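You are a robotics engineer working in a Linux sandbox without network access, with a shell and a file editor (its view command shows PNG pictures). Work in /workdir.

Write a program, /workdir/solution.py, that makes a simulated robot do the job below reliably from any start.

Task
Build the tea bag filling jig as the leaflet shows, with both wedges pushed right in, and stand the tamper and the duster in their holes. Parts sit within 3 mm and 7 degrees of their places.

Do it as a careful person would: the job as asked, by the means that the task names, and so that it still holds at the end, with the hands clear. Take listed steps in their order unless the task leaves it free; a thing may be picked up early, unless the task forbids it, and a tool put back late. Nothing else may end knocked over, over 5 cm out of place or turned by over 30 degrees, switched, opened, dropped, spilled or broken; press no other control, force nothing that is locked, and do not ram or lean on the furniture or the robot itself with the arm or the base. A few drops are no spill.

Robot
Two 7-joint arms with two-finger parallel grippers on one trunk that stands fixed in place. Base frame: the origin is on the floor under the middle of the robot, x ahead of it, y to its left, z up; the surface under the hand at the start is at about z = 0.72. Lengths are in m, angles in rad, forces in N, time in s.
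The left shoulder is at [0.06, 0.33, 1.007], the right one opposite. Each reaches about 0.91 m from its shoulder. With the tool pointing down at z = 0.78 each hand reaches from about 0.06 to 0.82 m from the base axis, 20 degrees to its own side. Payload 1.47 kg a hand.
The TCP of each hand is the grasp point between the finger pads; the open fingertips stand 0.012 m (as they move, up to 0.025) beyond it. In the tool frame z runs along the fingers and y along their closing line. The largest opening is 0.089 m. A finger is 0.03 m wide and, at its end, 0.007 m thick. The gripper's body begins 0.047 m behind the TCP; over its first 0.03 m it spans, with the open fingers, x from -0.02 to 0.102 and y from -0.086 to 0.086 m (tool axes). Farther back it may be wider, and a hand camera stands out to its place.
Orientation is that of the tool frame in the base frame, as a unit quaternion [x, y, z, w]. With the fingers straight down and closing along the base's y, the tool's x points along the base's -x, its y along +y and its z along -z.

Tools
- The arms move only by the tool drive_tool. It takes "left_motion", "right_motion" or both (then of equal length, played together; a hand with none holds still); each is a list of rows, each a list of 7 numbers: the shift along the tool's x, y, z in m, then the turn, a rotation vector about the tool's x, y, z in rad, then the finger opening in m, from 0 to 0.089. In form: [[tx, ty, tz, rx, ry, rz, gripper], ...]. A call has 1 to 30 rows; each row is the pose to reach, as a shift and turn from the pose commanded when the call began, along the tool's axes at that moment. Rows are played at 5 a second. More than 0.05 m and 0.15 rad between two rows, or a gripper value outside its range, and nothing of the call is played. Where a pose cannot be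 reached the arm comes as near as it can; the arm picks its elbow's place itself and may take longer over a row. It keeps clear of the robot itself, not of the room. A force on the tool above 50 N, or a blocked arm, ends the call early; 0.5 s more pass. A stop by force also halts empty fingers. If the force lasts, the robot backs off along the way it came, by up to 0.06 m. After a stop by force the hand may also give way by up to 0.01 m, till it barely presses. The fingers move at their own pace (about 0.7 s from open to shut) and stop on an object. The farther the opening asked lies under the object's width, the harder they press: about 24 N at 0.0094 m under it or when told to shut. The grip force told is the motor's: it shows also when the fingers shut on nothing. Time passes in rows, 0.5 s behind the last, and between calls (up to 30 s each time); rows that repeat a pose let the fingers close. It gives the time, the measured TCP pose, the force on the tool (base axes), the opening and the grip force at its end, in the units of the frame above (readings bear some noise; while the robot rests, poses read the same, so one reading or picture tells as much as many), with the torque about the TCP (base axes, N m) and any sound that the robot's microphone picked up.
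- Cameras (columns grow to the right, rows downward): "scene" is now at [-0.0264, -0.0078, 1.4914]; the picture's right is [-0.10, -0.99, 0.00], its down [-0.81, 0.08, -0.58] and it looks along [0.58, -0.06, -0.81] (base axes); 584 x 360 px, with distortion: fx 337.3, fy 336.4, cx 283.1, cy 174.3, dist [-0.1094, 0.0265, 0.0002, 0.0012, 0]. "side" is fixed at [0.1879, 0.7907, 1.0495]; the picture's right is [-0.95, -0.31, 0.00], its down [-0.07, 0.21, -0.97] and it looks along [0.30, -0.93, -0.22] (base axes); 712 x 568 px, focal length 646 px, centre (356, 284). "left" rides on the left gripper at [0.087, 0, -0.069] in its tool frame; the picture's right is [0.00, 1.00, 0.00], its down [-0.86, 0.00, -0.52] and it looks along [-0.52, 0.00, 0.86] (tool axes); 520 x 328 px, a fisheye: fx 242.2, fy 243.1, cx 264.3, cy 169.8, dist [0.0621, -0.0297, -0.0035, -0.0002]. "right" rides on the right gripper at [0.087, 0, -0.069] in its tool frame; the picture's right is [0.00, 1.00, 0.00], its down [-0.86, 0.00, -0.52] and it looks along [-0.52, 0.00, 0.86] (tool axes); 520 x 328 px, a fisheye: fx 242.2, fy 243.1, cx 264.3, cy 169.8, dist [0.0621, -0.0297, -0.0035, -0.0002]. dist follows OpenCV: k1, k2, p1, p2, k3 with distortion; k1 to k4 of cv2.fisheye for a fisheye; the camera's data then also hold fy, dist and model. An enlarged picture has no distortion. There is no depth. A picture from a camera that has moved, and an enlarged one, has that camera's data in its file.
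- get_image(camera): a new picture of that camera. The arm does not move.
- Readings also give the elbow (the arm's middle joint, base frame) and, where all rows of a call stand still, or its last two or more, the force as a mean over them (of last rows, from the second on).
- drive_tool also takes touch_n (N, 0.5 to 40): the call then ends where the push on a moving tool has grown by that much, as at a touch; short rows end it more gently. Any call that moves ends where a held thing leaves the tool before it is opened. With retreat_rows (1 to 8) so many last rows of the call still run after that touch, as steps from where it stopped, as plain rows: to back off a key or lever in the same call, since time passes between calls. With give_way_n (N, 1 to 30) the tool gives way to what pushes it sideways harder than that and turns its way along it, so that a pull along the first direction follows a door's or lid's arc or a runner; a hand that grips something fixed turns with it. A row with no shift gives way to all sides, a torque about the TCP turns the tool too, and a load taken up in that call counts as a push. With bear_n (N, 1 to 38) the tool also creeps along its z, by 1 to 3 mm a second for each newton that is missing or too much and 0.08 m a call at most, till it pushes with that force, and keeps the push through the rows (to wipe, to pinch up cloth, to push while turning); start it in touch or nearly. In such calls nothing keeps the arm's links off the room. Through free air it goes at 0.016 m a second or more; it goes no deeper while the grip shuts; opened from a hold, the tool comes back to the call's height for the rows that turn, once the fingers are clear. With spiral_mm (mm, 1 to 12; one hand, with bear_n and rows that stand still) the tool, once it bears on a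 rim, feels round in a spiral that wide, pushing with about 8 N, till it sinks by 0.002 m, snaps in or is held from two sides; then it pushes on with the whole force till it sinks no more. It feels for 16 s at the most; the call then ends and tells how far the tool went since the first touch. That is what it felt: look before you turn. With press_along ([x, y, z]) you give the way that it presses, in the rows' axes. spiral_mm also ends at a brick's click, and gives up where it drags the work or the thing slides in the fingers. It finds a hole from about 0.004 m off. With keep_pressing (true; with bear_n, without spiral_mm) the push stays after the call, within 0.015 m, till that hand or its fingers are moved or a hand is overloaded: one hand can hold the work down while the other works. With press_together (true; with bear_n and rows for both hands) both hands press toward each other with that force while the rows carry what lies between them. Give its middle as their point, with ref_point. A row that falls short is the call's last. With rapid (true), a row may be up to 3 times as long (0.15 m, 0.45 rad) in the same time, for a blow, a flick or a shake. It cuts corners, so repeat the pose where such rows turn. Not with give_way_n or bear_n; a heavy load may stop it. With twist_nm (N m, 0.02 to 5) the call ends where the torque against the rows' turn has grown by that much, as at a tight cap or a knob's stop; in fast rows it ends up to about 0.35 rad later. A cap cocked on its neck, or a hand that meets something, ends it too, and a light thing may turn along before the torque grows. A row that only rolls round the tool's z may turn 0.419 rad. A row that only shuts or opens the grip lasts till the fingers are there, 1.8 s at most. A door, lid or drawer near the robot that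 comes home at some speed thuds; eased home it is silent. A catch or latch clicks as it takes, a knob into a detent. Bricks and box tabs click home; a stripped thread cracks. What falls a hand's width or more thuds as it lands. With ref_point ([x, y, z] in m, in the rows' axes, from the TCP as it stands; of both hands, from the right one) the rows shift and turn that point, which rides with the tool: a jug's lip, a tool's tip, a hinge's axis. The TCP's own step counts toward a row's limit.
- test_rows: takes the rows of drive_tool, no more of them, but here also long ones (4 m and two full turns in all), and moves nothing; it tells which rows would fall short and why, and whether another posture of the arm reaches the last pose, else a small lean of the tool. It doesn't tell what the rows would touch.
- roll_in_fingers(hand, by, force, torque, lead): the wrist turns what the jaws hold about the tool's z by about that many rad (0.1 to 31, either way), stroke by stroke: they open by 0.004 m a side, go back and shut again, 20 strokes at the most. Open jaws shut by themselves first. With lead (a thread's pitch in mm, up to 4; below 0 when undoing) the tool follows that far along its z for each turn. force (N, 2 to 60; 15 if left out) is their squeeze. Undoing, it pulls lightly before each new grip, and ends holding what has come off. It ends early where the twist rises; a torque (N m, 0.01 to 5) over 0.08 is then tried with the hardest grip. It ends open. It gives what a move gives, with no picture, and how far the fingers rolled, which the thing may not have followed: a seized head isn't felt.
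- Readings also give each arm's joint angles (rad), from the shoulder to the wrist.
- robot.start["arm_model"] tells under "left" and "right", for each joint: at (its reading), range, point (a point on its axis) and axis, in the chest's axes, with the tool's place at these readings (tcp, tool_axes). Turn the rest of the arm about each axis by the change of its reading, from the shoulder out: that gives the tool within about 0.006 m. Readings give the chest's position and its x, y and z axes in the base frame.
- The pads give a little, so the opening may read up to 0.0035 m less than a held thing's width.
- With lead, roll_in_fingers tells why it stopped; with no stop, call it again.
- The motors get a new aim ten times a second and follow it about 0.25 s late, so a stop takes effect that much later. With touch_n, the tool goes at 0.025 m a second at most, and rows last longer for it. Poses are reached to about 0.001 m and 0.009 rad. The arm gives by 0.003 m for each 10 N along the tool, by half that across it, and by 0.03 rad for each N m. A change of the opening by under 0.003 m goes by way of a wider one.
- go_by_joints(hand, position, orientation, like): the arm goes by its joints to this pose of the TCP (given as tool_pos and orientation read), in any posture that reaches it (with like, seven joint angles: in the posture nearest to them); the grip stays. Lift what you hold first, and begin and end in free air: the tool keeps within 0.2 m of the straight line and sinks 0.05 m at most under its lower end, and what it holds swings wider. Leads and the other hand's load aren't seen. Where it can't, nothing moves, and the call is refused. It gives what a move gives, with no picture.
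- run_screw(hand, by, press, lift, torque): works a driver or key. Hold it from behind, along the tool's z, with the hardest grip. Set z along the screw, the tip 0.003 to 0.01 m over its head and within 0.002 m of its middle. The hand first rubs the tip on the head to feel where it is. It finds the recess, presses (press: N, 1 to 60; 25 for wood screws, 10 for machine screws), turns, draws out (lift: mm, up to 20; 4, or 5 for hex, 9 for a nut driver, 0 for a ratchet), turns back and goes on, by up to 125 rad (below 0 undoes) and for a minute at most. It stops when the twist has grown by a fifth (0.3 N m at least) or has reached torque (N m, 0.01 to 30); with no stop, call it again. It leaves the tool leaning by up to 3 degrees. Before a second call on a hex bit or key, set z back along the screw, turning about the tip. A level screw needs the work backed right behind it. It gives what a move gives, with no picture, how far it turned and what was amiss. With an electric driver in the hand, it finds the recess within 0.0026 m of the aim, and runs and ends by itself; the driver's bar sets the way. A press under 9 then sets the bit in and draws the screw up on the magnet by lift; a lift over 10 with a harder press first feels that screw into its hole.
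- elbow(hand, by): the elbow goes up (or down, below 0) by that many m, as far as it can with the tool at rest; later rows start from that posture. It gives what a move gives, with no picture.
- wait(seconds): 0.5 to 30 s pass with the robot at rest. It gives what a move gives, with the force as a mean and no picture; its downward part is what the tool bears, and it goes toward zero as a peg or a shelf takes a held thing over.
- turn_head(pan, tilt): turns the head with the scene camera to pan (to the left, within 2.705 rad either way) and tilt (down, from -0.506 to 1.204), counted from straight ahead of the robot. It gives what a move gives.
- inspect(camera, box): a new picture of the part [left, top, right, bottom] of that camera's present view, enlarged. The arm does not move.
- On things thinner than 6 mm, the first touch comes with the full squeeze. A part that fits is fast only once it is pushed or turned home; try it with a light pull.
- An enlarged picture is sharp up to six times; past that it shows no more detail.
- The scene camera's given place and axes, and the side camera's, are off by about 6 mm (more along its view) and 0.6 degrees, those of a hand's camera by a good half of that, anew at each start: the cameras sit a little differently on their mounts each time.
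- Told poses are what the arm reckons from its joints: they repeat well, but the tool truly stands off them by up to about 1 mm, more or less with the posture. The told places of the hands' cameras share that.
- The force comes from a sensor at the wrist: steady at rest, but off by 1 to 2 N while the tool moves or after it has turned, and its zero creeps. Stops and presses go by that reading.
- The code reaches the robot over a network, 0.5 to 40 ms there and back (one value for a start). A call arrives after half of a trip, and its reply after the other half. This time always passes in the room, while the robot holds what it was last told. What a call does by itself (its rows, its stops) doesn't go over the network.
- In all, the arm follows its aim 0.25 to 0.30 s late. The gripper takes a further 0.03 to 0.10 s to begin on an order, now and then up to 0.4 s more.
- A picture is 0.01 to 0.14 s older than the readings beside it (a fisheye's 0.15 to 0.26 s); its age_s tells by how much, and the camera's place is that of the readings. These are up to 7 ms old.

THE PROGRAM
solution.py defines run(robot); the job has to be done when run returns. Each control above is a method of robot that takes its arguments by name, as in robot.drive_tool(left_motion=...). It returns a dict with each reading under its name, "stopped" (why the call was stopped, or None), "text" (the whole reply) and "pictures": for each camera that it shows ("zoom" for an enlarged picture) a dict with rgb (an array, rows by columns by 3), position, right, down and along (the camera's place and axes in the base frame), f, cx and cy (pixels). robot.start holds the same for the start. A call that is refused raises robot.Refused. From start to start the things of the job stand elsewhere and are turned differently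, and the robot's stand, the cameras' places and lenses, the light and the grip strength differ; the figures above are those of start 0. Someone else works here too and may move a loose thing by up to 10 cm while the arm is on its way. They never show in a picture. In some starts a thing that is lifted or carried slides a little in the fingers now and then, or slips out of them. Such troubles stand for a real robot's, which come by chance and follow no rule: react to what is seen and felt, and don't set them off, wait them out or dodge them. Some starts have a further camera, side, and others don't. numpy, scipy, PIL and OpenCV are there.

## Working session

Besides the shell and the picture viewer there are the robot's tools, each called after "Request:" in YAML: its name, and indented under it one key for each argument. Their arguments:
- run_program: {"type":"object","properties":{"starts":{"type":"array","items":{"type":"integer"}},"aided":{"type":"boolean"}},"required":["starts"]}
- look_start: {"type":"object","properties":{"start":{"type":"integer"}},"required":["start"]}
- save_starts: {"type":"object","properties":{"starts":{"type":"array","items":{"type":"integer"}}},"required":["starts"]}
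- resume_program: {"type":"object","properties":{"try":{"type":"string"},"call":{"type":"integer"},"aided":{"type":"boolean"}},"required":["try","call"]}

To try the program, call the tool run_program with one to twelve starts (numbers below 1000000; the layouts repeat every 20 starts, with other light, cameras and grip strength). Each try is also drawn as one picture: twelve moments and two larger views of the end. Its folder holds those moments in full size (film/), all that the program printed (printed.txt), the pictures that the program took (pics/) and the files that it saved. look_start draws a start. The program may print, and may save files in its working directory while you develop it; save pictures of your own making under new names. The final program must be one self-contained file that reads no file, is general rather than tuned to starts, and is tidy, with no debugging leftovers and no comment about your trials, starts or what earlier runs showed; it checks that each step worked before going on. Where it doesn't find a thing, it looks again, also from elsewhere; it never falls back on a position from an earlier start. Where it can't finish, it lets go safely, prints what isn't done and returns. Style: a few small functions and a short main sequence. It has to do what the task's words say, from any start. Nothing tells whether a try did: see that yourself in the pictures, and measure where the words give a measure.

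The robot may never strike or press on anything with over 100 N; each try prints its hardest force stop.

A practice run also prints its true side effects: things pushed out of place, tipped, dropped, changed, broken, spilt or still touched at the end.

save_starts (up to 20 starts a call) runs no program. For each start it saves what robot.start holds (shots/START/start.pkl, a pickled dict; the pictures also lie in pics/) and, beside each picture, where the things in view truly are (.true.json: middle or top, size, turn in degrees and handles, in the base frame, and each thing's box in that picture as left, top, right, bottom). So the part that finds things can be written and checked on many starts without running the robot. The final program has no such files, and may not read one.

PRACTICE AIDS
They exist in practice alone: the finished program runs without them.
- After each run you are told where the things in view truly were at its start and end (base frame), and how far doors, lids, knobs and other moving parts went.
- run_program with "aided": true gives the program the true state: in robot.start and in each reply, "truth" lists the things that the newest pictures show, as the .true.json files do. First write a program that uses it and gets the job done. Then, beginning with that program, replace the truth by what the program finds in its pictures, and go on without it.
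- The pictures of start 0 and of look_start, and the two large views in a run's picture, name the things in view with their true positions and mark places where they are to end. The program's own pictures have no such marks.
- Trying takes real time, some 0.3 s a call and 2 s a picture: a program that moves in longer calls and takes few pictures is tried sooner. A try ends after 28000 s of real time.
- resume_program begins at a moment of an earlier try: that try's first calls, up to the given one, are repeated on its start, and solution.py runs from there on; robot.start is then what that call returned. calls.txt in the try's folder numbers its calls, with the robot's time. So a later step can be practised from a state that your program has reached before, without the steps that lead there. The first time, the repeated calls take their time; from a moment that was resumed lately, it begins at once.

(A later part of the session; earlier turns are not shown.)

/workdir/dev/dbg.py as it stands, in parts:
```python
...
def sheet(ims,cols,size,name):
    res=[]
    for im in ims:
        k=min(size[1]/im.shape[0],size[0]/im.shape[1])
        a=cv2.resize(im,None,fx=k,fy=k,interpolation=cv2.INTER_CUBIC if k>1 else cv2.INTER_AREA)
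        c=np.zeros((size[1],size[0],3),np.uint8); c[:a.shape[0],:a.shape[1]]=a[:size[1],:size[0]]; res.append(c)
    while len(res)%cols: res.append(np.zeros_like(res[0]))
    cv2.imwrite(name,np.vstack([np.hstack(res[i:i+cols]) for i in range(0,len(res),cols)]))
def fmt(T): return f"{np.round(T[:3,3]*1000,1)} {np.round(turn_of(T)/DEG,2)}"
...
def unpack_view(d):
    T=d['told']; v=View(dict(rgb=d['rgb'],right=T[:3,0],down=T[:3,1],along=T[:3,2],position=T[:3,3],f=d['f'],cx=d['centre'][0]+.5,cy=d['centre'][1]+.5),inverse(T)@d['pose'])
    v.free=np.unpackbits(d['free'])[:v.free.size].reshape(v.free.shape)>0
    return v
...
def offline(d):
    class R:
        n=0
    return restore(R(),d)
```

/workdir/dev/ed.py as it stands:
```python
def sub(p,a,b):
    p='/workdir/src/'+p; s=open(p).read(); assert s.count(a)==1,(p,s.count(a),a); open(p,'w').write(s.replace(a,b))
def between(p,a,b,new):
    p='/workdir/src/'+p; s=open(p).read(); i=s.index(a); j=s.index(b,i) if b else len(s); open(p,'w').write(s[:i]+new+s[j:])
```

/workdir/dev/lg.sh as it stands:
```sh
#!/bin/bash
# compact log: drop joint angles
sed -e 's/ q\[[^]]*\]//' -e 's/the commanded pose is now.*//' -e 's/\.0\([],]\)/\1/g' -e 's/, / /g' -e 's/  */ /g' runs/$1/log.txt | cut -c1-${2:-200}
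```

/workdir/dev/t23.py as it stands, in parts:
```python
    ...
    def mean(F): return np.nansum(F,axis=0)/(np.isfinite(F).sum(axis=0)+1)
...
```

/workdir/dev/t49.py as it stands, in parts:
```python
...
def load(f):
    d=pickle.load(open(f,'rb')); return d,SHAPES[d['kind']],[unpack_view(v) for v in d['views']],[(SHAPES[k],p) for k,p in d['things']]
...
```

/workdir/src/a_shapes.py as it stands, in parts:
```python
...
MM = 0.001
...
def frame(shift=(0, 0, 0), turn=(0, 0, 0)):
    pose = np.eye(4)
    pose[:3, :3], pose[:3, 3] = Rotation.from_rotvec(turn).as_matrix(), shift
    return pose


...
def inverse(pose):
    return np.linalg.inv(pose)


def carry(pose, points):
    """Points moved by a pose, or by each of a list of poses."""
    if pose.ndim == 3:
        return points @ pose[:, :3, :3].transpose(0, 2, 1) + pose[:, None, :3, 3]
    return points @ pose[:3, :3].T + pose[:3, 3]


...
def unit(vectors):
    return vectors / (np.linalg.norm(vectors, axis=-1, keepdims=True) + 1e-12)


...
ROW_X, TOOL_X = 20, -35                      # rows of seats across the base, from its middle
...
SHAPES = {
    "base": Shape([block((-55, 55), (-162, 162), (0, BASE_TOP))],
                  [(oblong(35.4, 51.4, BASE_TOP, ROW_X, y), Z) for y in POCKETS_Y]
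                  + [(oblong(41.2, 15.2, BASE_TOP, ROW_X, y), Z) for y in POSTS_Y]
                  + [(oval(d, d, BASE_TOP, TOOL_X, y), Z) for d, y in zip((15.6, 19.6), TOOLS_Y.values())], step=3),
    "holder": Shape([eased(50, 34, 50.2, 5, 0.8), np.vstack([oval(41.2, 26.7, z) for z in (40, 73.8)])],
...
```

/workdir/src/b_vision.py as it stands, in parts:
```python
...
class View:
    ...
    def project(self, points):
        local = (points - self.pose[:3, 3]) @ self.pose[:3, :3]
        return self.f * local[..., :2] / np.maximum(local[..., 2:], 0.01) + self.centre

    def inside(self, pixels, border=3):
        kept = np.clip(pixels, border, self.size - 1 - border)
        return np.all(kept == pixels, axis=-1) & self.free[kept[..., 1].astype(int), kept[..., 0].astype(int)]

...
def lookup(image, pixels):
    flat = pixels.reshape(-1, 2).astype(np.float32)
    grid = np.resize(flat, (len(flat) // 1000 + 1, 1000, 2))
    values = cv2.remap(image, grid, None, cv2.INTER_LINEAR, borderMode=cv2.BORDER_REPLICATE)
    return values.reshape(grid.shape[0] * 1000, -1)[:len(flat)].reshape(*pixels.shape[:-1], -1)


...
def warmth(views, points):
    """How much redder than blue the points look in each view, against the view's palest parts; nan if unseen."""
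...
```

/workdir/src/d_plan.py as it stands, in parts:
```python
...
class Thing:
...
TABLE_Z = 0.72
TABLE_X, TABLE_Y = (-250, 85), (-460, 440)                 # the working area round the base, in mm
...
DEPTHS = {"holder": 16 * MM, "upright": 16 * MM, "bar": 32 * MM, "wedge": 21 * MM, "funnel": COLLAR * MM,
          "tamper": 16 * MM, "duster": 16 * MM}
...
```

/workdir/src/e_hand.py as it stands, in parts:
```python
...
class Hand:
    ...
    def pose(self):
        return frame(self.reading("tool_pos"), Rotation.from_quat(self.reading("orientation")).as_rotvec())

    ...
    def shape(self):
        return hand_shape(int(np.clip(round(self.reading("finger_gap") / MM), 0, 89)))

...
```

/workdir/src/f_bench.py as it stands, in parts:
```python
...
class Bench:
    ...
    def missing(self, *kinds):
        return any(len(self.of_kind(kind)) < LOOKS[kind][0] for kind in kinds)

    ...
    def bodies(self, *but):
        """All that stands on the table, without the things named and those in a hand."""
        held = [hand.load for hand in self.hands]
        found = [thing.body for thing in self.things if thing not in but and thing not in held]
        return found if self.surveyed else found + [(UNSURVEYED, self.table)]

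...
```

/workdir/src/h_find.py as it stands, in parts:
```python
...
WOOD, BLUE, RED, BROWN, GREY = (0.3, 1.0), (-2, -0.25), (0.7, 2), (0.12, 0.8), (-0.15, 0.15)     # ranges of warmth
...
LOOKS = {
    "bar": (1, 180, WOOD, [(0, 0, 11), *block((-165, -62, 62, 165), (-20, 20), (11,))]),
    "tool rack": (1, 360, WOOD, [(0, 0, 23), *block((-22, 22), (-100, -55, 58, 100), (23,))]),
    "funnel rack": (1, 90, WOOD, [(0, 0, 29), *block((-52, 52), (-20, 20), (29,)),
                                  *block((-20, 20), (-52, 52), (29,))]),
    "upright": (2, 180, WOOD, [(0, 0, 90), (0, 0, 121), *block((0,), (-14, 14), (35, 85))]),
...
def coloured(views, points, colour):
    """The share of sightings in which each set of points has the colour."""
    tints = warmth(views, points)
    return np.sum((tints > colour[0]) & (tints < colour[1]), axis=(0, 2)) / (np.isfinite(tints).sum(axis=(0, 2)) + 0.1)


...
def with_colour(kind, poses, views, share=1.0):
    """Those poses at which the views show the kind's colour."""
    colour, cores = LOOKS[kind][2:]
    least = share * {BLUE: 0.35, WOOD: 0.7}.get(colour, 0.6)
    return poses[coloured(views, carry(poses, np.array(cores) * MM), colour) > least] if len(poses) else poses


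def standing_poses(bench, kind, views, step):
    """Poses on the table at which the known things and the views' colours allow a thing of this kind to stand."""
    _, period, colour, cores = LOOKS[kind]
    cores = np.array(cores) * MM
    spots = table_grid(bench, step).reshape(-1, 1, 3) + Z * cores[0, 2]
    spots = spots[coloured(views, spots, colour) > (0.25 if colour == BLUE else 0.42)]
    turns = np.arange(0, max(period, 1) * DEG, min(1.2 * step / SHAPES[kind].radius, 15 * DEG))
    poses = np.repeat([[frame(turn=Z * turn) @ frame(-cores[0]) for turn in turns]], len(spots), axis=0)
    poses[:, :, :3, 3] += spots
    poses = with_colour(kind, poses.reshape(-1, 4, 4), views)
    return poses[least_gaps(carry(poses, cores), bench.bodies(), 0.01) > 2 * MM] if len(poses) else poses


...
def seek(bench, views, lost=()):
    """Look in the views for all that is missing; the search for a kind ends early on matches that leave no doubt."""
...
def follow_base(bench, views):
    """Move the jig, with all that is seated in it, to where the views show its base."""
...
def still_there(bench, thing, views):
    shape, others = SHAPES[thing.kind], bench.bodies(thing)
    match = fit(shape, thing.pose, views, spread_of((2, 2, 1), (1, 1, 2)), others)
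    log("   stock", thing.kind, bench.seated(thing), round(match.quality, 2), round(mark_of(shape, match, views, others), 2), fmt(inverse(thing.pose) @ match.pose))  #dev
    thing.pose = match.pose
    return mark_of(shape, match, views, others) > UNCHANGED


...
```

View /workdir/v/s92.png

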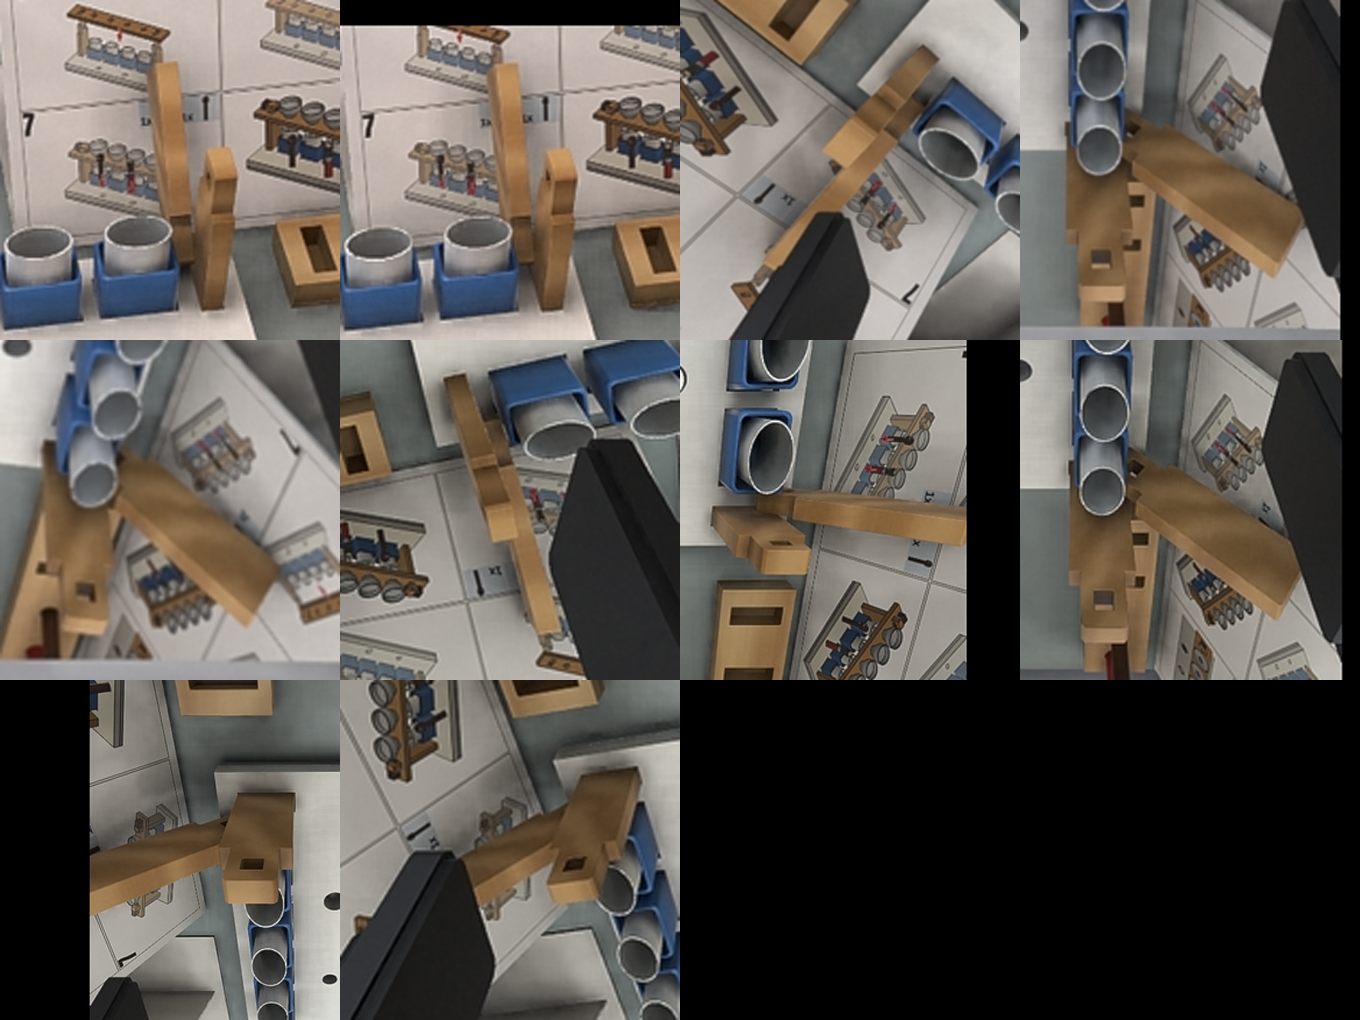

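```bash
cd /workdir; for d in runs/0*; do [ -f $d/log.txt ] || continue; n=$(ls $d/v*.pkl 2>/dev/null | wc -l); s=$(grep -c SETBACK $d/log.txt); [ $s -gt 0 ] && [ $n -gt 0 ] && echo "$(basename $d) v:$(ls $d/v*.pkl | xargs -n1 basename | sed 's/.pkl//' | head -8 | tr '\n' ' ') | $(grep SETBACK $d/log.txt | cut -c9-60 | sed 's/the //g; s/hand was stopped on its way.*/DROP/' | head -5 | tr '\n' ';')"; done; cat dev/L.py dev/t37.py
```

```text
017_start1 v:v044 v218 v253 v288 v323 v358 v393 v428  | right DROP;no upright is to be seen;no upright is to be seen;no upright is to be seen;no upright is to be seen;
017_start3 v:v042 v251 v531 v566 v601 v636 v671 v706  | upright does not go in;left DROP;no funnel is to be seen;no funnel is to be seen;no funnel is to be seen;
017_start5 v:v039 v338 v378 v585 v700  | left DROP;left DROP;funnel is not where it was;
017_start6 v:v042 v283 v406 v527 v562 v597 v632 v667  | right DROP;right DROP;funnel is not where it was;no funnel is to be seen;no funnel is to be seen;
018_start1 v:v046 v331  | upright does not go in;
018_start22 v:v048 v087 v184 v283 v348 v500 v550 v718  | right DROP;right DROP;left DROP;fingers did not close on wedge;left DROP;
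018_start27 v:v046 v261  | funnel is not where it was;
018_start29 v:v041 v096 v365 v427 v461 v495 v529 v563  | holder is not seen in hand;holder is not seen in hand;there is no way to bring a wedge to its seat;wedge is out of reach;wedge is out of reach;
018_start3 v:v044 v231 v521  | right DROP;
018_start34 v:v046 v228  | right DROP;
018_start37 v:v041 v504 v543 v582 v621 v660 v699 v738  | fingers met something on way to wedge;fingers met something on way to wedge;fingers met something on way to wedge;fingers met something on way to wedge;fingers met something on way to wedge;
019_start24 v:v042 v332 v551  | funnel is not where it was;
019_start36 v:v039 v149 v188 v250 v611  | holder is not where it was;holder is not where it was;right DROP;
019_start49 v:v039 v430 v538  | fingers did not close on funnel;
019_start57 v:v039 v239 v533  | right DROP;
021_start30 v:v042 v293 v450 v597  | fingers met something on way to wedge;left DROP;
021_start31 v:v039 v251 v293 v371 v403 v435 v467 v499  | right DROP;fingers did not close on wedge;there is no way to bring a wedge to its seat;there is no way to bring a wedge to its seat;there is no way to bring a wedge to its seat;
021_start35 v:v046 v1033 v1070 v1107 v1144 v525 v646 v774  | tamper is not in its seat;tamper is not in its seat;there is no way to bring a tamper to its seat;there is no way to bring a tamper to its seat;there is no way to bring a tamper to its seat;
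023_start35 v:v1107 v1172 v1241 v811 v957  | there is no way to take hold of a tamper;tamper does not go in;tamper does not go in;tamper is not in its seat;
024_start62 v:v044 v418 v583  | funnel is not where it was;
024_start69 v:v039 v382 v637  | wedge is not in its seat;
024_start71 v:v039 v254 v297 v337 v369 v409  | fingers did not close on wedge;right DROP;there is no way to take hold of a wedge;right hand has no free way;right hand has no free way;
024_start72 v:v043 v089 v160 v597  | right DROP;right DROP;
025_start80 v:v042 v370 v535  | funnel is not where it was;
025_start89 v:v039 v392 v576  | funnel is not where it was;
025_start94 v:v042 v161 v309 v448 v698  | right DROP;right DROP;left DROP;
026_start85 v:v041 v073 v105 v139 v327 v359 v391 v696  | right DROP;
026_start88 v:v042 v077 v372 v574  | wedge is not right in;
026_start92 v:v045 v1021 v1056 v235 v271 v340 v375 v410  | right DROP;no loose upright is to be seen;upright is not where it was;no loose upright is to be seen;upright is not where it was;
import os
os.environ['OPENBLAS_NUM_THREADS']='1'; os.environ['OMP_NUM_THREADS']='1'
import cv2; cv2.setNumThreads(1)
import glob,pickle,sys
for _f in sorted(glob.glob('/workdir/src/*.py'))+['/workdir/dev/dbg.py']:
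    exec(compile(open(_f).read(),_f,'exec'))
np.set_printoptions(suppress=True,linewidth=200)
log=lambda *a: print(*a) if DEBUG else None
exec(open('/workdir/dev/t21.py').read().split("if __name__")[0]); DEBUG=False
for f in sys.argv[1:]:
    b,vs=stock_offline(f); lines=[]
    log=lambda *a: lines.append(' '.join(map(str,a)))
    table_pictures=lambda b,s: [(0,v) for v in vs]; keep_survey=lambda *a:0
    t=time.time(); take_stock(b,(0,)); print(f,f'{time.time()-t:.0f}s',{k:LOOKS[k][0]-len(b.of_kind(k)) for k in LOOKS if LOOKS[k][0]!=len(b.of_kind(k))})
    for i,l in enumerate(lines):
        if 'adopt' in l: print(lines[i-1][:70] if 'find' in lines[i-1] else '',l[:100],flush=True)
```

```bash
cd /workdir; cat dev/t21.py; for s in 85 88; do dev/lg.sh 026_start$s 150 | grep -v "^ #\|stock\| reg\|held\|vs seat" | awk '/PLAN/{exit} {print}' | grep -v "adopt \(holder\|funnel\|upright\|bar\|tool\|tamper\|duster\)" ; echo; done
```

```text
exec(open('/workdir/dev/L.py').read())
# offline take_stock on a saved vNNN.pkl
DEBUG=True
def stock_offline(f):
    D=os.path.dirname(f)
    d=pickle.load(open(f,'rb')); sn=pickle.load(open(sorted(glob.glob(D+'/s*_*.pkl'))[0],'rb')); b=offline(sn)
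    b.at_first=([unpack_view(v) for v in pickle.load(open(sorted(glob.glob(D+'/v*.pkl'))[0],'rb'))['views']],[t.body for t in b.things])
    b.jig,b.table,b.things=d['jig'],d['table'],[Thing(*t[:2]) for t in d['things']]
    return b,[unpack_view(v) for v in d['views']]
if __name__=='__main__' and len(sys.argv)>1:
  for f in sys.argv[1:]:
    b,vs=stock_offline(f); lines=[]
    log=lambda *a: lines.append(' '.join(map(str,a)))
    table_pictures=lambda b,s: [(0,v) for v in vs]; keep_survey=lambda *a:0
    t=time.time(); take_stock(b,(0,)); print(f,f'{time.time()-t:.0f}s',{k:LOOKS[k][0]-len(b.of_kind(k)) for k in LOOKS if LOOKS[k][0]!=len(b.of_kind(k))})
    print('   stock',*[l.split()[1][:3]+l.split()[4] for l in lines if 'stock' in l])
    for l in lines:
        if 'stock' not in l: print(l)
    import resource; print('peak MB',resource.getrusage(resource.RUSAGE_SELF).ru_maxrss//1024, [v.rgb.shape for v in vs[:5]],[list(v.filtered) for v in vs[:5]])
 find bar []
 find bar [1.83 1.25 1.21 0.86 0.8 0.71 0.55]
 find tool rack []
 find tool rack [1.71 0.79 0.48]
 find funnel rack []
 find funnel rack [0.98]
 find upright []
 find upright [1.54 1.53 0.45 0.39 0.38 0.26]
 find holder []
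 find holder [1.57 1.56 1.54 1.5 0.77 0.73 0.65]
 find duster [1.53]
 find tamper [1.79]
 find funnel []
 find funnel [1.54 1.47 1.32 1.23 0.64 0.63 0.57]
 find wedge []
 find wedge [1.67 1.53 0.95]
 adopt wedge 1.67 10 [-191.3 281.1 0. ] [-1.000e-02 -2.000e-02 -6.139e+01]
 adopt wedge 1.53 10 [-187.2 226.4 0.3] [-1.00e-02 -2.00e-02 3.19e+01]
 base 0.92 [ 0.1 0. -0.1] [-0.01 -0.03 0.01]
 find funnel rack []
 find funnel rack []
 base 0.92 [ 0. -0.2 0. ] [ 0.02 -0.02 0.01]
 find funnel rack []
 find funnel rack []
 base 0.89 [-0.2 0.1 0.2] [-0.03 -0.01 -0.04]
 find funnel rack []
 find funnel rack []

 find bar []
 find bar [1.85 1.38 1.27 1.13 0.97 0.91 0.7]
 find tool rack []
 find tool rack [1.52 1 0.91 0.51]
 find funnel rack []
 find funnel rack []
 find upright []
 find upright [1.45 1.32 0.44]
 find holder []
 find holder [1.53 1.46 1.31 1.25 0.64 0.59 0.58]
 find duster [1.3]
 find tamper [1.28]
 find funnel []
 find funnel [1.53 1.53 1.51 1.29 0.59 0.58 0.57]
 find wedge []
 find wedge [1.63 1.52 0.95 0.81 0.76 0.74]
 adopt wedge 1.63 10 [-2.073e+02 1.919e+02 -1.000e-01] [-0.000e+00 -2.000e-02 -2.248e+01]
 adopt wedge 1.52 10 [-1.819e+02 2.931e+02 -1.000e-01] [-0.000e+00 -1.000e-02 6.221e+01]
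 base 0.88 [-0.1 -0.2 -0.1] [-0.02 -0.02 -0.04]
 find funnel rack []
 find funnel rack [1.76]
```

```bash
cd /workdir; cat > dev/t52.py <<'E'
exec(open('/workdir/dev/L.py').read())
import itertools
# colour shares of true things in first surveys
for D in sys.argv[1:]:
    st=int(D.split('start')[-1])
    d=pickle.load(open(sorted(glob.glob(D+'/v*.pkl'),key=lambda f:int(f.split('/v')[-1][:-4]))[0],'rb')); vs=[unpack_view(v) for v in d['views']]
    # things from any run of the same layout that has the rack
    for f in sorted(glob.glob('/workdir/runs/0[12]*_start*/s0[345]*_holder.pkl'),reverse=True):
        if int(f.split('start')[-1].split('/')[0])%20==st%20:
            sn=pickle.load(open(f,'rb'))
            if any(t[0]=='funnel rack' for t in sn['things']) and len(sn['things'])==18: break
    out=[]
    for k,p,*_ in sn['things']:
        if k in('funnel rack','tool rack','bar','upright'):
            col,cores=LOOKS[k][2:]; pts=carry(p,np.array(cores)*MM)[None]
            w=warmth(vs,pts)
            out.append(f"{k[:8]} {coloured(vs,pts,col)[0]:.2f}/{coloured(vs,pts[:,:1],col)[0]:.2f} m{np.nanmedian(w):.2f}")
    print(os.path.basename(D),'cast',np.round(np.median([v.cast for v in vs]),2),' | '.join(out),flush=True)
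E
python dev/t52.py runs/026_* runs/025_* runs/024_*
```

```text
026_start84 cast 0.02 bar 0.99/0.99 m0.61 | tool rac 0.86/0.99 m0.57 | funnel r 0.73/0.85 m0.50 | upright 0.86/0.98 m0.64 | upright 0.89/0.98 m0.63
026_start85 cast 0.0 bar 1.00/0.99 m0.63 | tool rac 0.97/0.99 m0.58 | funnel r 0.62/0.56 m0.44 | upright 1.00/0.99 m0.66 | upright 1.00/0.99 m0.67
026_start87 cast -0.01 bar 1.00/0.99 m0.61 | tool rac 0.91/0.99 m0.59 | funnel r 0.79/0.62 m0.47 | upright 0.86/0.70 m0.71 | upright 0.91/0.74 m0.68
026_start88 cast -0.0 bar 1.00/0.99 m0.62 | tool rac 0.87/0.99 m0.59 | funnel r 0.66/0.74 m0.46 | upright 0.93/0.98 m0.67 | upright 1.00/0.99 m0.66
026_start90 cast 0.04 bar 1.00/0.99 m0.60 | tool rac 0.98/0.99 m0.56 | funnel r 0.95/0.99 m0.50 | upright 0.95/0.89 m0.68 | upright 0.98/0.99 m0.66
026_start92 cast -0.03 bar 1.00/0.99 m0.62 | tool rac 0.91/0.99 m0.59 | funnel r 0.89/0.99 m0.49 | upright 1.00/0.99 m0.66 | upright 0.95/0.85 m0.67
026_start93 cast 0.05 bar 1.00/0.99 m0.62 | tool rac 0.82/0.99 m0.58 | funnel r 0.72/0.86 m0.44 | upright 0.90/0.82 m0.63 | upright 0.95/0.99 m0.66
026_start95 cast 0.05 bar 1.00/0.99 m0.62 | tool rac 0.96/0.99 m0.58 | funnel r 0.72/0.70 m0.47 | upright 1.00/0.99 m0.66 | upright 0.97/0.98 m0.68
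025_start80 cast 0.07 bar 1.00/0.99 m0.62 | tool rac 0.99/0.99 m0.60 | funnel r 0.83/0.70 m0.49 | upright 1.00/0.99 m0.67 | upright 1.00/0.98 m0.69
025_start81 cast 0.0 bar 1.00/0.99 m0.62 | tool rac 0.89/0.86 m0.57 | funnel r 0.70/0.74 m0.47 | upright 0.94/0.88 m0.69 | upright 1.00/0.99 m0.69
025_start82 cast -0.03 bar 1.00/0.99 m0.59 | tool rac 0.97/0.99 m0.56 | funnel r 0.88/0.70 m0.48 | upright 1.00/0.98 m0.66 | upright 0.84/0.98 m0.63
025_start83 cast 0.06 bar 1.00/0.99 m0.60 | tool rac 0.91/0.99 m0.55 | funnel r 0.74/0.99 m0.48 | upright 0.92/0.82 m0.64 | upright 1.00/0.99 m0.68
025_start86 cast 0.03 bar 1.00/0.99 m0.59 | tool rac 0.93/0.86 m0.55 | funnel r 0.76/0.99 m0.47 | upright 0.86/0.98 m0.68 | upright 0.89/0.82 m0.67
025_start89 cast 0.02 bar 0.98/0.99 m0.61 | tool rac 0.95/0.99 m0.58 | funnel r 0.97/0.99 m0.48 | upright 1.00/0.98 m0.69 | upright 1.00/0.98 m0.71
025_start91 cast 0.01 bar 1.00/0.99 m0.63 | tool rac 0.93/0.99 m0.59 | funnel r 0.92/0.99 m0.50 | upright 0.95/0.85 m0.69 | upright 0.95/0.98 m0.65
025_start94 cast 0.0 bar 1.00/0.99 m0.59 | tool rac 1.00/0.99 m0.55 | funnel r 0.96/0.99 m0.48 | upright 0.97/0.99 m0.67 | upright 0.94/0.98 m0.65
024_start62 cast 0.06 bar 1.00/0.99 m0.59 | tool rac 0.96/0.99 m0.56 | funnel r 0.90/0.74 m0.46 | upright 1.00/0.98 m0.66 | upright 0.85/0.98 m0.64
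024_start69 cast -0.04 bar 0.98/0.99 m0.59 | tool rac 0.97/0.99 m0.54 | funnel r 0.97/0.99 m0.49 | upright 1.00/0.98 m0.67 | upright 1.00/0.98 m0.68
024_start70 cast -0.0 bar 1.00/0.99 m0.61 | tool rac 0.98/0.99 m0.58 | funnel r 0.95/0.99 m0.47 | upright 1.00/0.99 m0.69 | upright 1.00/0.99 m0.68
024_start71 cast 0.0 bar 1.00/0.99 m0.61 | tool rac 0.86/0.99 m0.56 | funnel r 0.93/0.99 m0.50 | upright 0.90/0.85 m0.68 | upright 0.80/0.73 m0.63
024_start72 cast 0.06 bar 1.00/0.99 m0.61 | tool rac 0.84/0.99 m0.57 | funnel r 0.86/0.86 m0.48 | upright 1.00/0.99 m0.66 | upright 0.80/0.62 m0.66
024_start74 cast 0.05 bar 1.00/0.99 m0.62 | tool rac 1.00/0.99 m0.58 | funnel r 0.97/0.99 m0.49 | upright 1.00/0.99 m0.68 | upright 1.00/0.98 m0.66
024_start75 cast -0.04 bar 1.00/0.99 m0.61 | tool rac 0.96/0.99 m0.57 | funnel r 0.72/0.70 m0.46 | upright 1.00/0.99 m0.66 | upright 1.00/0.98 m0.67
024_start76 cast 0.04 bar 1.00/0.99 m0.59 | tool rac 0.96/0.99 m0.56 | funnel r 0.79/0.99 m0.45 | upright 1.00/0.99 m0.69 | upright 1.00/0.98 m0.69
```

```bash
cd /workdir; cat > /tmp/e.py <<'E'
exec(open('/workdir/dev/ed.py').read())
sub('h_find.py','''    least = share * {BLUE: 0.35, WOOD: 0.7}.get(colour, 0.6)''','''    least = share * {"holder": 0.35, "funnel rack": 0.45}.get(kind, 0.65 if colour == WOOD else 0.6)''')
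sub('h_find.py','''(0.25 if colour == BLUE else 0.42)]''','''(0.25 if kind in ("holder", "funnel rack") else 0.42)]''')
E
python /tmp/e.py; cat > dev/t53.py <<'E'
exec(open('/workdir/dev/L.py').read())
# offline first survey
def vfiles(D): return sorted(glob.glob(D+'/v*.pkl'),key=lambda f:int(f.split('/v')[-1][:-4]))
def sfiles(D): return sorted(glob.glob(D+'/s*_*.pkl'),key=lambda f:int(os.path.basename(f)[1:].split('_')[0]))
if __name__=='__main__':
  for D in sys.argv[1:]:
    d=pickle.load(open(vfiles(D)[0],'rb')); vs=[unpack_view(v) for v in d['views']]
    b=offline(pickle.load(open(sfiles(D)[0],'rb'))); b.jig=b.table=d['jig']; b.things=[Thing('base',b.jig)]; lines=[]
    log=lambda *a: lines.append(' '.join(map(str,a)))
    t=time.time(); seek(b,vs)
    print(os.path.basename(D),f'{time.time()-t:.0f}s',[k for k in LOOKS if b.missing(k)],[l[8:] for l in lines if 'find' in l and ('rack' in l or 'bar' in l or 'upr' in l) and '[]' not in l],flush=True)
E
python dev/t53.py runs/026_start85 runs/026_start88 runs/025_start81 runs/026_start93 2>&1 | cut -c1-260
```

```text
026_start85 22s [] ['bar [1.83, 1.25, 1.21, 1.0, 0.86, 0.69, 0.57]', 'tool rack [1.71, 1.01, 0.79, 0.56]', 'funnel rack [1.44, 0.81, 0.68, 0.58, 0.55, 0.54, 0.42]', 'upright [1.54, 1.53, 0.67, 0.5, 0.47, 0.38, 0.26]']
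026_start88 20s [] ['bar [1.85, 1.38, 1.27, 0.91, 0.89, 0.89, 0.76]', 'tool rack [1.52, 1.0, 0.93]', 'funnel rack [1.4, 0.65, 0.53, 0.5, 0.45]', 'upright [1.45, 1.32, 0.69, 0.44, 0.4]']
025_start81 23s [] ['bar [1.73, 1.2, 1.17, 0.89, 0.82, 0.76, 0.7]', 'tool rack [1.61, 0.94, 0.88, 0.67]', 'funnel rack [1.33, 0.65, 0.63, 0.53, 0.45, 0.43, 0.41]', 'upright [1.5, 1.5, 0.52, 0.49, 0.43, 0.43, 0.41]']
026_start93 22s [] ['bar [1.73, 1.25, 1.16, 1.02, 0.89, 0.65, 0.58]', 'tool rack [1.52, 0.93, 0.71]', 'funnel rack [1.48, 0.76, 0.64, 0.59, 0.56, 0.44]', 'upright [1.42, 1.32, 0.6, 0.48, 0.44]']
```

```bash
cd /workdir; cat > dev/t54.py <<'E'
exec(open('/workdir/dev/t53.py').read().split("if __name__")[0])
D='runs/026_start92'; A=[unpack_view(v) for v in pickle.load(open(vfiles(D)[0],'rb'))['views']]; B=[unpack_view(v) for v in pickle.load(open(D+'/v235.pkl','rb'))['views']]
ims=[]
for b in B:
    a=min(A,key=lambda a:np.linalg.norm(a.pose-b.pose)+abs(np.log(a.f/b.f))*.1+np.linalg.norm(a.centre-b.centre)*1e-4)
    print(b.size,round(b.f),np.round(b.centre),'|',a.size,round(a.f),np.round(a.centre),fmt(inverse(a.pose)@b.pose))
    cells=np.stack(np.meshgrid(*(np.arange(n) for n in b.size)),-1); rays=np.dstack([cells-b.centre,np.full(cells.shape[:2],b.f)])@b.pose[:3,:3].T
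    t=np.clip((0.74-b.pose[2,3])/np.minimum(rays[...,2],-1),0,1/b.f); P=b.pose[:3,3]+rays*t[...,None]
    old=lookup(a.smooth,a.project(P)); d=np.log(b.smooth+10)-np.log(old+10); print('   gain',np.median(d,axis=(0,1)).round(3), 'mad',np.median(np.abs(d-np.median(d,axis=(0,1))),axis=(0,1)).round(3))
    d-=np.median(d,axis=(0,1))
    ims.append(np.clip(128+d[...,::-1]*250,0,255).astype(np.uint8))
sheet(ims,4,(400,330),'v/diff.png')
E
python dev/t54.py
```

```text
[584 359] 720 [ 46. 220.] | [584 359] 720 [ 46. 220.] [ 0.   0.1 -0.1] [ 0.01 -0.    0.  ]
   gain [0.006 0.007 0.006] mad [0.018 0.019 0.018]
[584 359] 710 [294. 192.] | [584 359] 710 [294. 192.] [0. 0. 0.] [ 0. -0.  0.]
   gain [-0.003 -0.003 -0.002] mad [0.014 0.015 0.015]
[584 359] 668 [549. 170.] | [584 359] 668 [549. 170.] [0. 0. 0.] [ 0. -0.  0.]
   gain [-0.002 -0.002 -0.002] mad [0.007 0.008 0.008]
[520 520] 322 [214. 260.] | [520 520] 323 [211. 262.] [ 1.3 -0.7  1.7] [0.01 0.25 0.01]
   gain [-0.053 -0.053 -0.052] mad [0.011 0.012 0.012]
[520 520] 363 [258. 299.] | [520 520] 360 [259. 301.] [-0.1  1.5  1.7] [ 0.33 -0.18 -0.25]
   gain [0.013 0.013 0.013] mad [0.014 0.014 0.014]
[520 520] 255 [220. 278.] | [520 520] 323 [211. 262.] [-342.5   27.7  119.8] [ -0.19  12.52 -27.27]
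   gain [-0.008  0.017  0.038] mad [0.304 0.285 0.305]
[520 520] 303 [366. 202.] | [520 520] 304 [367. 201.] [ 0.4 -0.5  1.5] [-0.26  0.16  0.01]
   gain [-0.009 -0.009 -0.009] mad [0.018 0.018 0.018]
[520 520] 298 [215. 258.] | [520 520] 298 [216. 259.] [1.7 0.2 1.7] [-0.06 -0.29  0.07]
   gain [0.042 0.043 0.043] mad [0.015 0.015 0.015]
[520 520] 317 [312. 262.] | [520 520] 322 [312. 259.] [-0.1  1.   2.1] [-0.07  0.11  0.07]
   gain [0.022 0.023 0.022] mad [0.02  0.02  0.021]
[520 520] 358 [271. 299.] | [520 520] 361 [270. 295.] [1.5 0.5 1. ] [0.1  0.07 0.08]
   gain [-0.017 -0.017 -0.018] mad [0.026 0.027 0.026]
[520 520] 303 [368. 197.] | [520 520] 304 [367. 201.] [ 1.3 -1.2  1. ] [0.07 0.06 0.09]
   gain [0.09 0.09 0.09] mad [0.02  0.021 0.02 ]
[520 520] 315 [179. 216.] | [520 520] 314 [167. 200.] [ -0.  -60.2   5.4] [-9.89 -0.23 -0.02]
   gain [-0.024 -0.024 -0.024] mad [0.126 0.132 0.137]
[520 520] 292 [312. 260.] | [520 520] 291 [314. 260.] [ 0.3 -0.  -0.5] [-0.01 -0.36  0.29]
   gain [-0.025 -0.025 -0.025] mad [0.021 0.021 0.021]
```

View /workdir/v/diff.png

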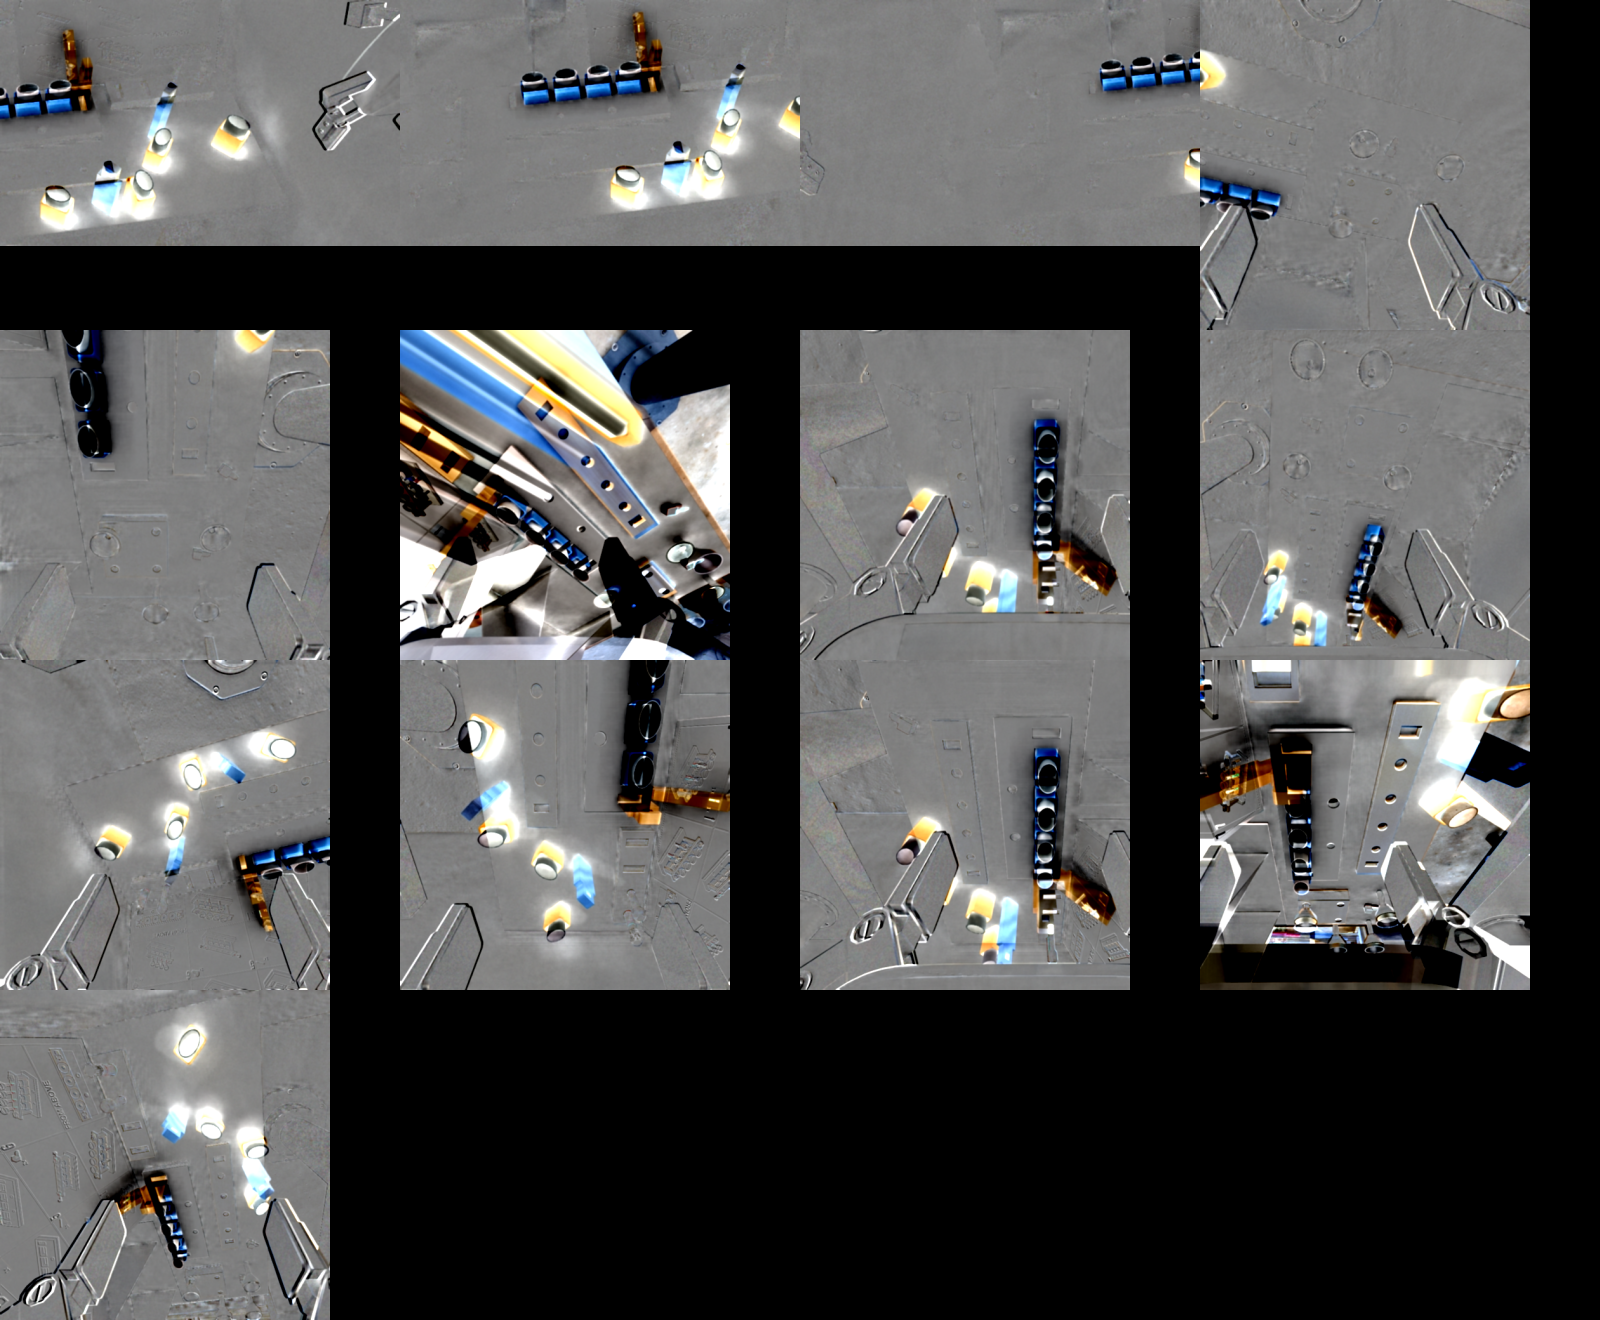

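```bash
cd /workdir; cat > /tmp/e.py <<'E'
exec(open('/workdir/dev/ed.py').read())
between('a_shapes.py','def hidden(','ROW_X, TOOL_X','''def exits_from(bodies, points, eye, share=1.0):
    """How far along the way from each point to the eye the last of the bodies is left behind; 0 if it meets none."""
    exits = [shape.exits(carry(inverse(pose), points), carry(inverse(pose), eye), share) for shape, pose in bodies]
    return np.max([np.zeros(len(points)), *exits], axis=0)


def hidden(bodies, points, eye, share=1.0):
    """For which points one of the bodies lies on the way to the eye."""
    return exits_from(bodies, points, eye, share) > 0


''')
between('b_vision.py','    def mask(self','        eye = self.told','''    def rays(self, pose, step):
        """A grid of pixels, and the directions in which a camera at the pose sees them."""
        cells = np.stack(np.meshgrid(*(np.arange(step // 2, n, step) for n in self.size)), axis=-1)
        return cells, unit(np.c_[cells.reshape(-1, 2) - self.centre, np.full(cells.size // 2, self.f)]) @ pose[:3, :3].T

    def mask(self, hands, balls):
        """Leave out what the hands' shapes and the balls round the arms' links hide."""
        cells, rays = self.rays(self.told, 4)
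''')
E
python /tmp/e.py; cat > dev/new1.py <<'E'
def difference(view, first, bodies, moved):
    """Two small pictures: how unlike the first picture a view is (nan where unknown), and how far off known things are."""
    (cells, rays), eye = view.rays(view.pose, 2), view.pose[:3, 3]
    reach = np.minimum((eye[2] - TABLE_Z) / np.maximum(-rays[:, 2], 0.01), 1.2)
    table = eye + rays * reach[:, None]
    depth = reach * (1 - exits_from(bodies, table, eye))
    earlier = first.project(eye + rays * depth[:, None]).reshape(cells.shape)
    change = np.log((lookup(view.smooth, cells) + 10) / (lookup(first.smooth, earlier) + 10))
    change -= np.median(change, axis=(0, 1))
    change = np.sum((change - 0.7 * change.mean(axis=2, keepdims=True)) ** 2, axis=2)
    change = cv2.GaussianBlur(change / (change + 0.1 ** 2), (0, 0), 1)
    covered = cv2.dilate(hidden(moved, table, eye).reshape(change.shape).astype(np.uint8), np.ones((5, 5)))
    known = view.inside(cells) & first.inside(earlier) & (covered == 0)
    return np.dstack([np.where(known, change, np.nan), depth.reshape(change.shape)]).astype(np.float32)


class Changes:
    """For each small cell of the space over the table, how unlike the first survey it looks, from 0 to 1."""
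    LOW, HIGH, STEP = np.array([TABLE_X[0], TABLE_Y[0], 3]) * MM, np.array([200, TABLE_Y[1], 160]) * MM, 5 * MM

    def __init__(self, bench, views):
        (firsts, then), now = bench.at_first, bench.bodies()
        moved = [(shape, pose) for shape, pose in then + now
                 if sum(shape is other and np.abs(pose - place)[:3, 3].max() < 2 * MM for other, place in then + now) < 2]
        self.corner = bench.table @ frame(self.LOW)
        counts = ((self.HIGH - self.LOW) / self.STEP).astype(int)
        self.cells = carry(self.corner, np.indices(counts).reshape(3, -1).T * self.STEP)
        total, seen = np.zeros(len(self.cells)), np.zeros(len(self.cells))
        for view, first in product(views, firsts):
            if np.abs(view.pose - first.pose).max() < 0.02 and np.abs(view.centre - first.centre).max() < 30:
                pixels = view.project(self.cells)
                change, depth = lookup(difference(view, first, now, moved), (pixels - 1) / 2).T
                clear = np.isfinite(change) & (np.linalg.norm(self.cells - view.pose[:3, 3], axis=1) < depth)
                total, seen = total + np.where(clear, change, 0), seen + clear
        self.values = (total / (seen + 1)).reshape(counts)

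    def at(self, points):
        index = (carry(inverse(self.corner), points.reshape(-1, 3)) / self.STEP).round().astype(int)
        index = np.clip(index, 0, np.array(self.values.shape) - 1)
        return self.values[tuple(index.T)].reshape(points.shape[:-1])

    def places(self, radius, count):
        """The places that have changed most, well apart."""
        marks = gaussian_filter(self.values ** 2, 0.2 * radius / self.STEP, mode="constant").ravel()
        for _ in range(count):
            place = self.cells[marks.argmax()]
            self.last=marks.max()
            yield place
            marks[np.linalg.norm(self.cells - place, axis=1) < max(radius, 0.03)] = 0
E
cat > dev/t55.py <<'E'
exec(open('/workdir/dev/t53.py').read().split("if __name__")[0])
# build drop cases: after follow_base/still_there, things known and the kind missing, plus the pose later adopted
import re
C={'017_start1':[218],'017_start3':[531],'017_start5':[338,378,585],'017_start6':[283,406,527],'018_start22':[87,184,283,348,500,550],'018_start3':[231],'018_start34':[228],'018_start29':[96,365],
 '019_start36':[149,188,250],'019_start57':[239],'021_start30':[450],'021_start31':[251,293],'021_start35':[525,646],'024_start71':[254,297],'024_start72':[89,160],'025_start94':[161,309,448],'026_start85':[327],'026_start92':[235],'024_start69':[382]}
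os.makedirs('/workdir/data/drops',exist_ok=True)
for r,ns in C.items():
  for n in ns:
    D='/workdir/runs/'+r; f=f'{D}/v{n:03d}.pkl'; d=pickle.load(open(f,'rb')); vs=[unpack_view(v) for v in d['views']]
    sn=pickle.load(open(sfiles(D)[0],'rb')); b=offline(sn); then=[(t.kind,t.pose) for t in b.things]
    b.jig,b.table,b.things=d['jig'],d.get('table',d['jig']),[Thing(*t[:2]) for t in d['things']]
    follow_base(b,vs); lost=[t for t in b.things[1:] if not still_there(b,t,vs)]; b.things=[t for t in b.things if t not in lost]
    miss=[k for k in DEPTHS if b.missing(k)]
    nxt=[s for s in sfiles(D) if int(os.path.basename(s)[1:].split('_')[0])>=n][:1]
    later=[(k,p) for k,p,*_ in pickle.load(open(nxt[0],'rb'))['things'] if k in miss and not any(t.kind==k and np.linalg.norm(t.middle-carry(p,SHAPES[k].middle))<0.006 for t in b.things)] if nxt else []
    print(r,n,miss,[(k,np.round(carry(inverse(b.jig)@p,SHAPES[k].middle)*1000).tolist(),round(p[2,2],2)) for k,p in later],flush=True)
    if miss: pickle.dump(dict(D=D,f=f,then=then,things=[(t.kind,t.pose) for t in b.things],lost=[(t.kind,t.pose) for t in lost],jig=b.jig,table=b.table,miss=miss,later=later),open(f'/workdir/data/drops/{r}_{n}.pkl','wb'))
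E
python dev/t55.py
```

```text
017_start1 218 ['upright'] []
017_start3 531 ['funnel'] []
017_start5 338 ['wedge'] [('wedge', [-188.0, 207.0, 9.0], np.float64(1.0))]
017_start5 378 ['wedge'] [('wedge', [-127.0, 177.0, 9.0], np.float64(1.0))]
017_start5 585 ['funnel'] [('funnel', [-84.0, 393.0, 38.0], np.float64(1.0))]
017_start6 283 ['wedge'] [('wedge', [-164.0, 79.0, 9.0], np.float64(1.0))]
017_start6 406 ['funnel'] []
017_start6 527 ['funnel'] []
018_start22 87 ['upright'] [('upright', [-102.0, -302.0, 64.0], np.float64(1.0))]
018_start22 184 ['holder'] [('holder', [-92.0, -220.0, 38.0], np.float64(1.0))]
018_start22 283 ['upright'] [('upright', [-68.0, -366.0, 21.0], np.float64(0.0))]
018_start22 348 ['upright'] [('upright', [-79.0, -241.0, 21.0], np.float64(-0.0))]
018_start22 500 ['wedge', 'funnel'] [('funnel', [-156.0, -264.0, 18.0], np.float64(0.29)), ('wedge', [-137.0, 343.0, 9.0], np.float64(1.0))]
018_start22 550 ['bar'] [('bar', [-107.0, 21.0, 7.0], np.float64(1.0))]
018_start3 231 ['bar'] [('bar', [-102.0, -63.0, 6.0], np.float64(1.0))]
018_start34 228 ['upright'] [('upright', [-132.0, -262.0, 64.0], np.float64(1.0))]
018_start29 96 ['holder'] [('holder', [-166.0, -232.0, 37.0], np.float64(1.0))]
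018_start29 365 [] []
019_start36 149 ['holder'] [('holder', [-65.0, -403.0, 37.0], np.float64(1.0))]
019_start36 188 ['holder'] [('holder', [-65.0, -404.0, 37.0], np.float64(1.0))]
019_start36 250 ['holder'] [('holder', [-80.0, -288.0, 37.0], np.float64(1.0))]
019_start57 239 ['bar'] [('bar', [-109.0, 19.0, 6.0], np.float64(1.0))]
021_start30 450 ['funnel'] [('funnel', [-91.0, 260.0, 37.0], np.float64(1.0))]
021_start31 251 ['wedge'] [('wedge', [-85.0, 232.0, 9.0], np.float64(1.0))]
021_start31 293 ['wedge'] [('wedge', [-158.0, 267.0, 9.0], np.float64(1.0))]
021_start35 525 ['tamper'] [('tamper', [-77.0, 63.0, 24.0], np.float64(0.39))]
021_start35 646 ['tamper'] [('tamper', [-94.0, 59.0, 26.0], np.float64(0.45))]
024_start71 254 ['wedge'] [('wedge', [-175.0, 220.0, 9.0], np.float64(1.0))]
024_start71 297 ['wedge'] [('wedge', [-23.0, 50.0, 33.0], np.float64(1.0))]
024_start72 89 ['holder'] [('holder', [-108.0, -396.0, 38.0], np.float64(1.0))]
024_start72 160 ['holder'] [('holder', [-109.0, -393.0, 38.0], np.float64(1.0))]
025_start94 161 ['holder'] [('holder', [-85.0, -393.0, 37.0], np.float64(1.0))]
025_start94 309 ['bar'] [('bar', [-102.0, -3.0, 6.0], np.float64(1.0))]
025_start94 448 ['wedge'] [('wedge', [-181.0, 236.0, 9.0], np.float64(1.0))]
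026_start85 327 ['bar'] [('bar', [-101.0, -24.0, 6.0], np.float64(1.0))]
026_start92 235 ['upright'] [('upright', [23.0, -433.0, 29.0], np.float64(0.09))]
024_start69 382 [] []
```

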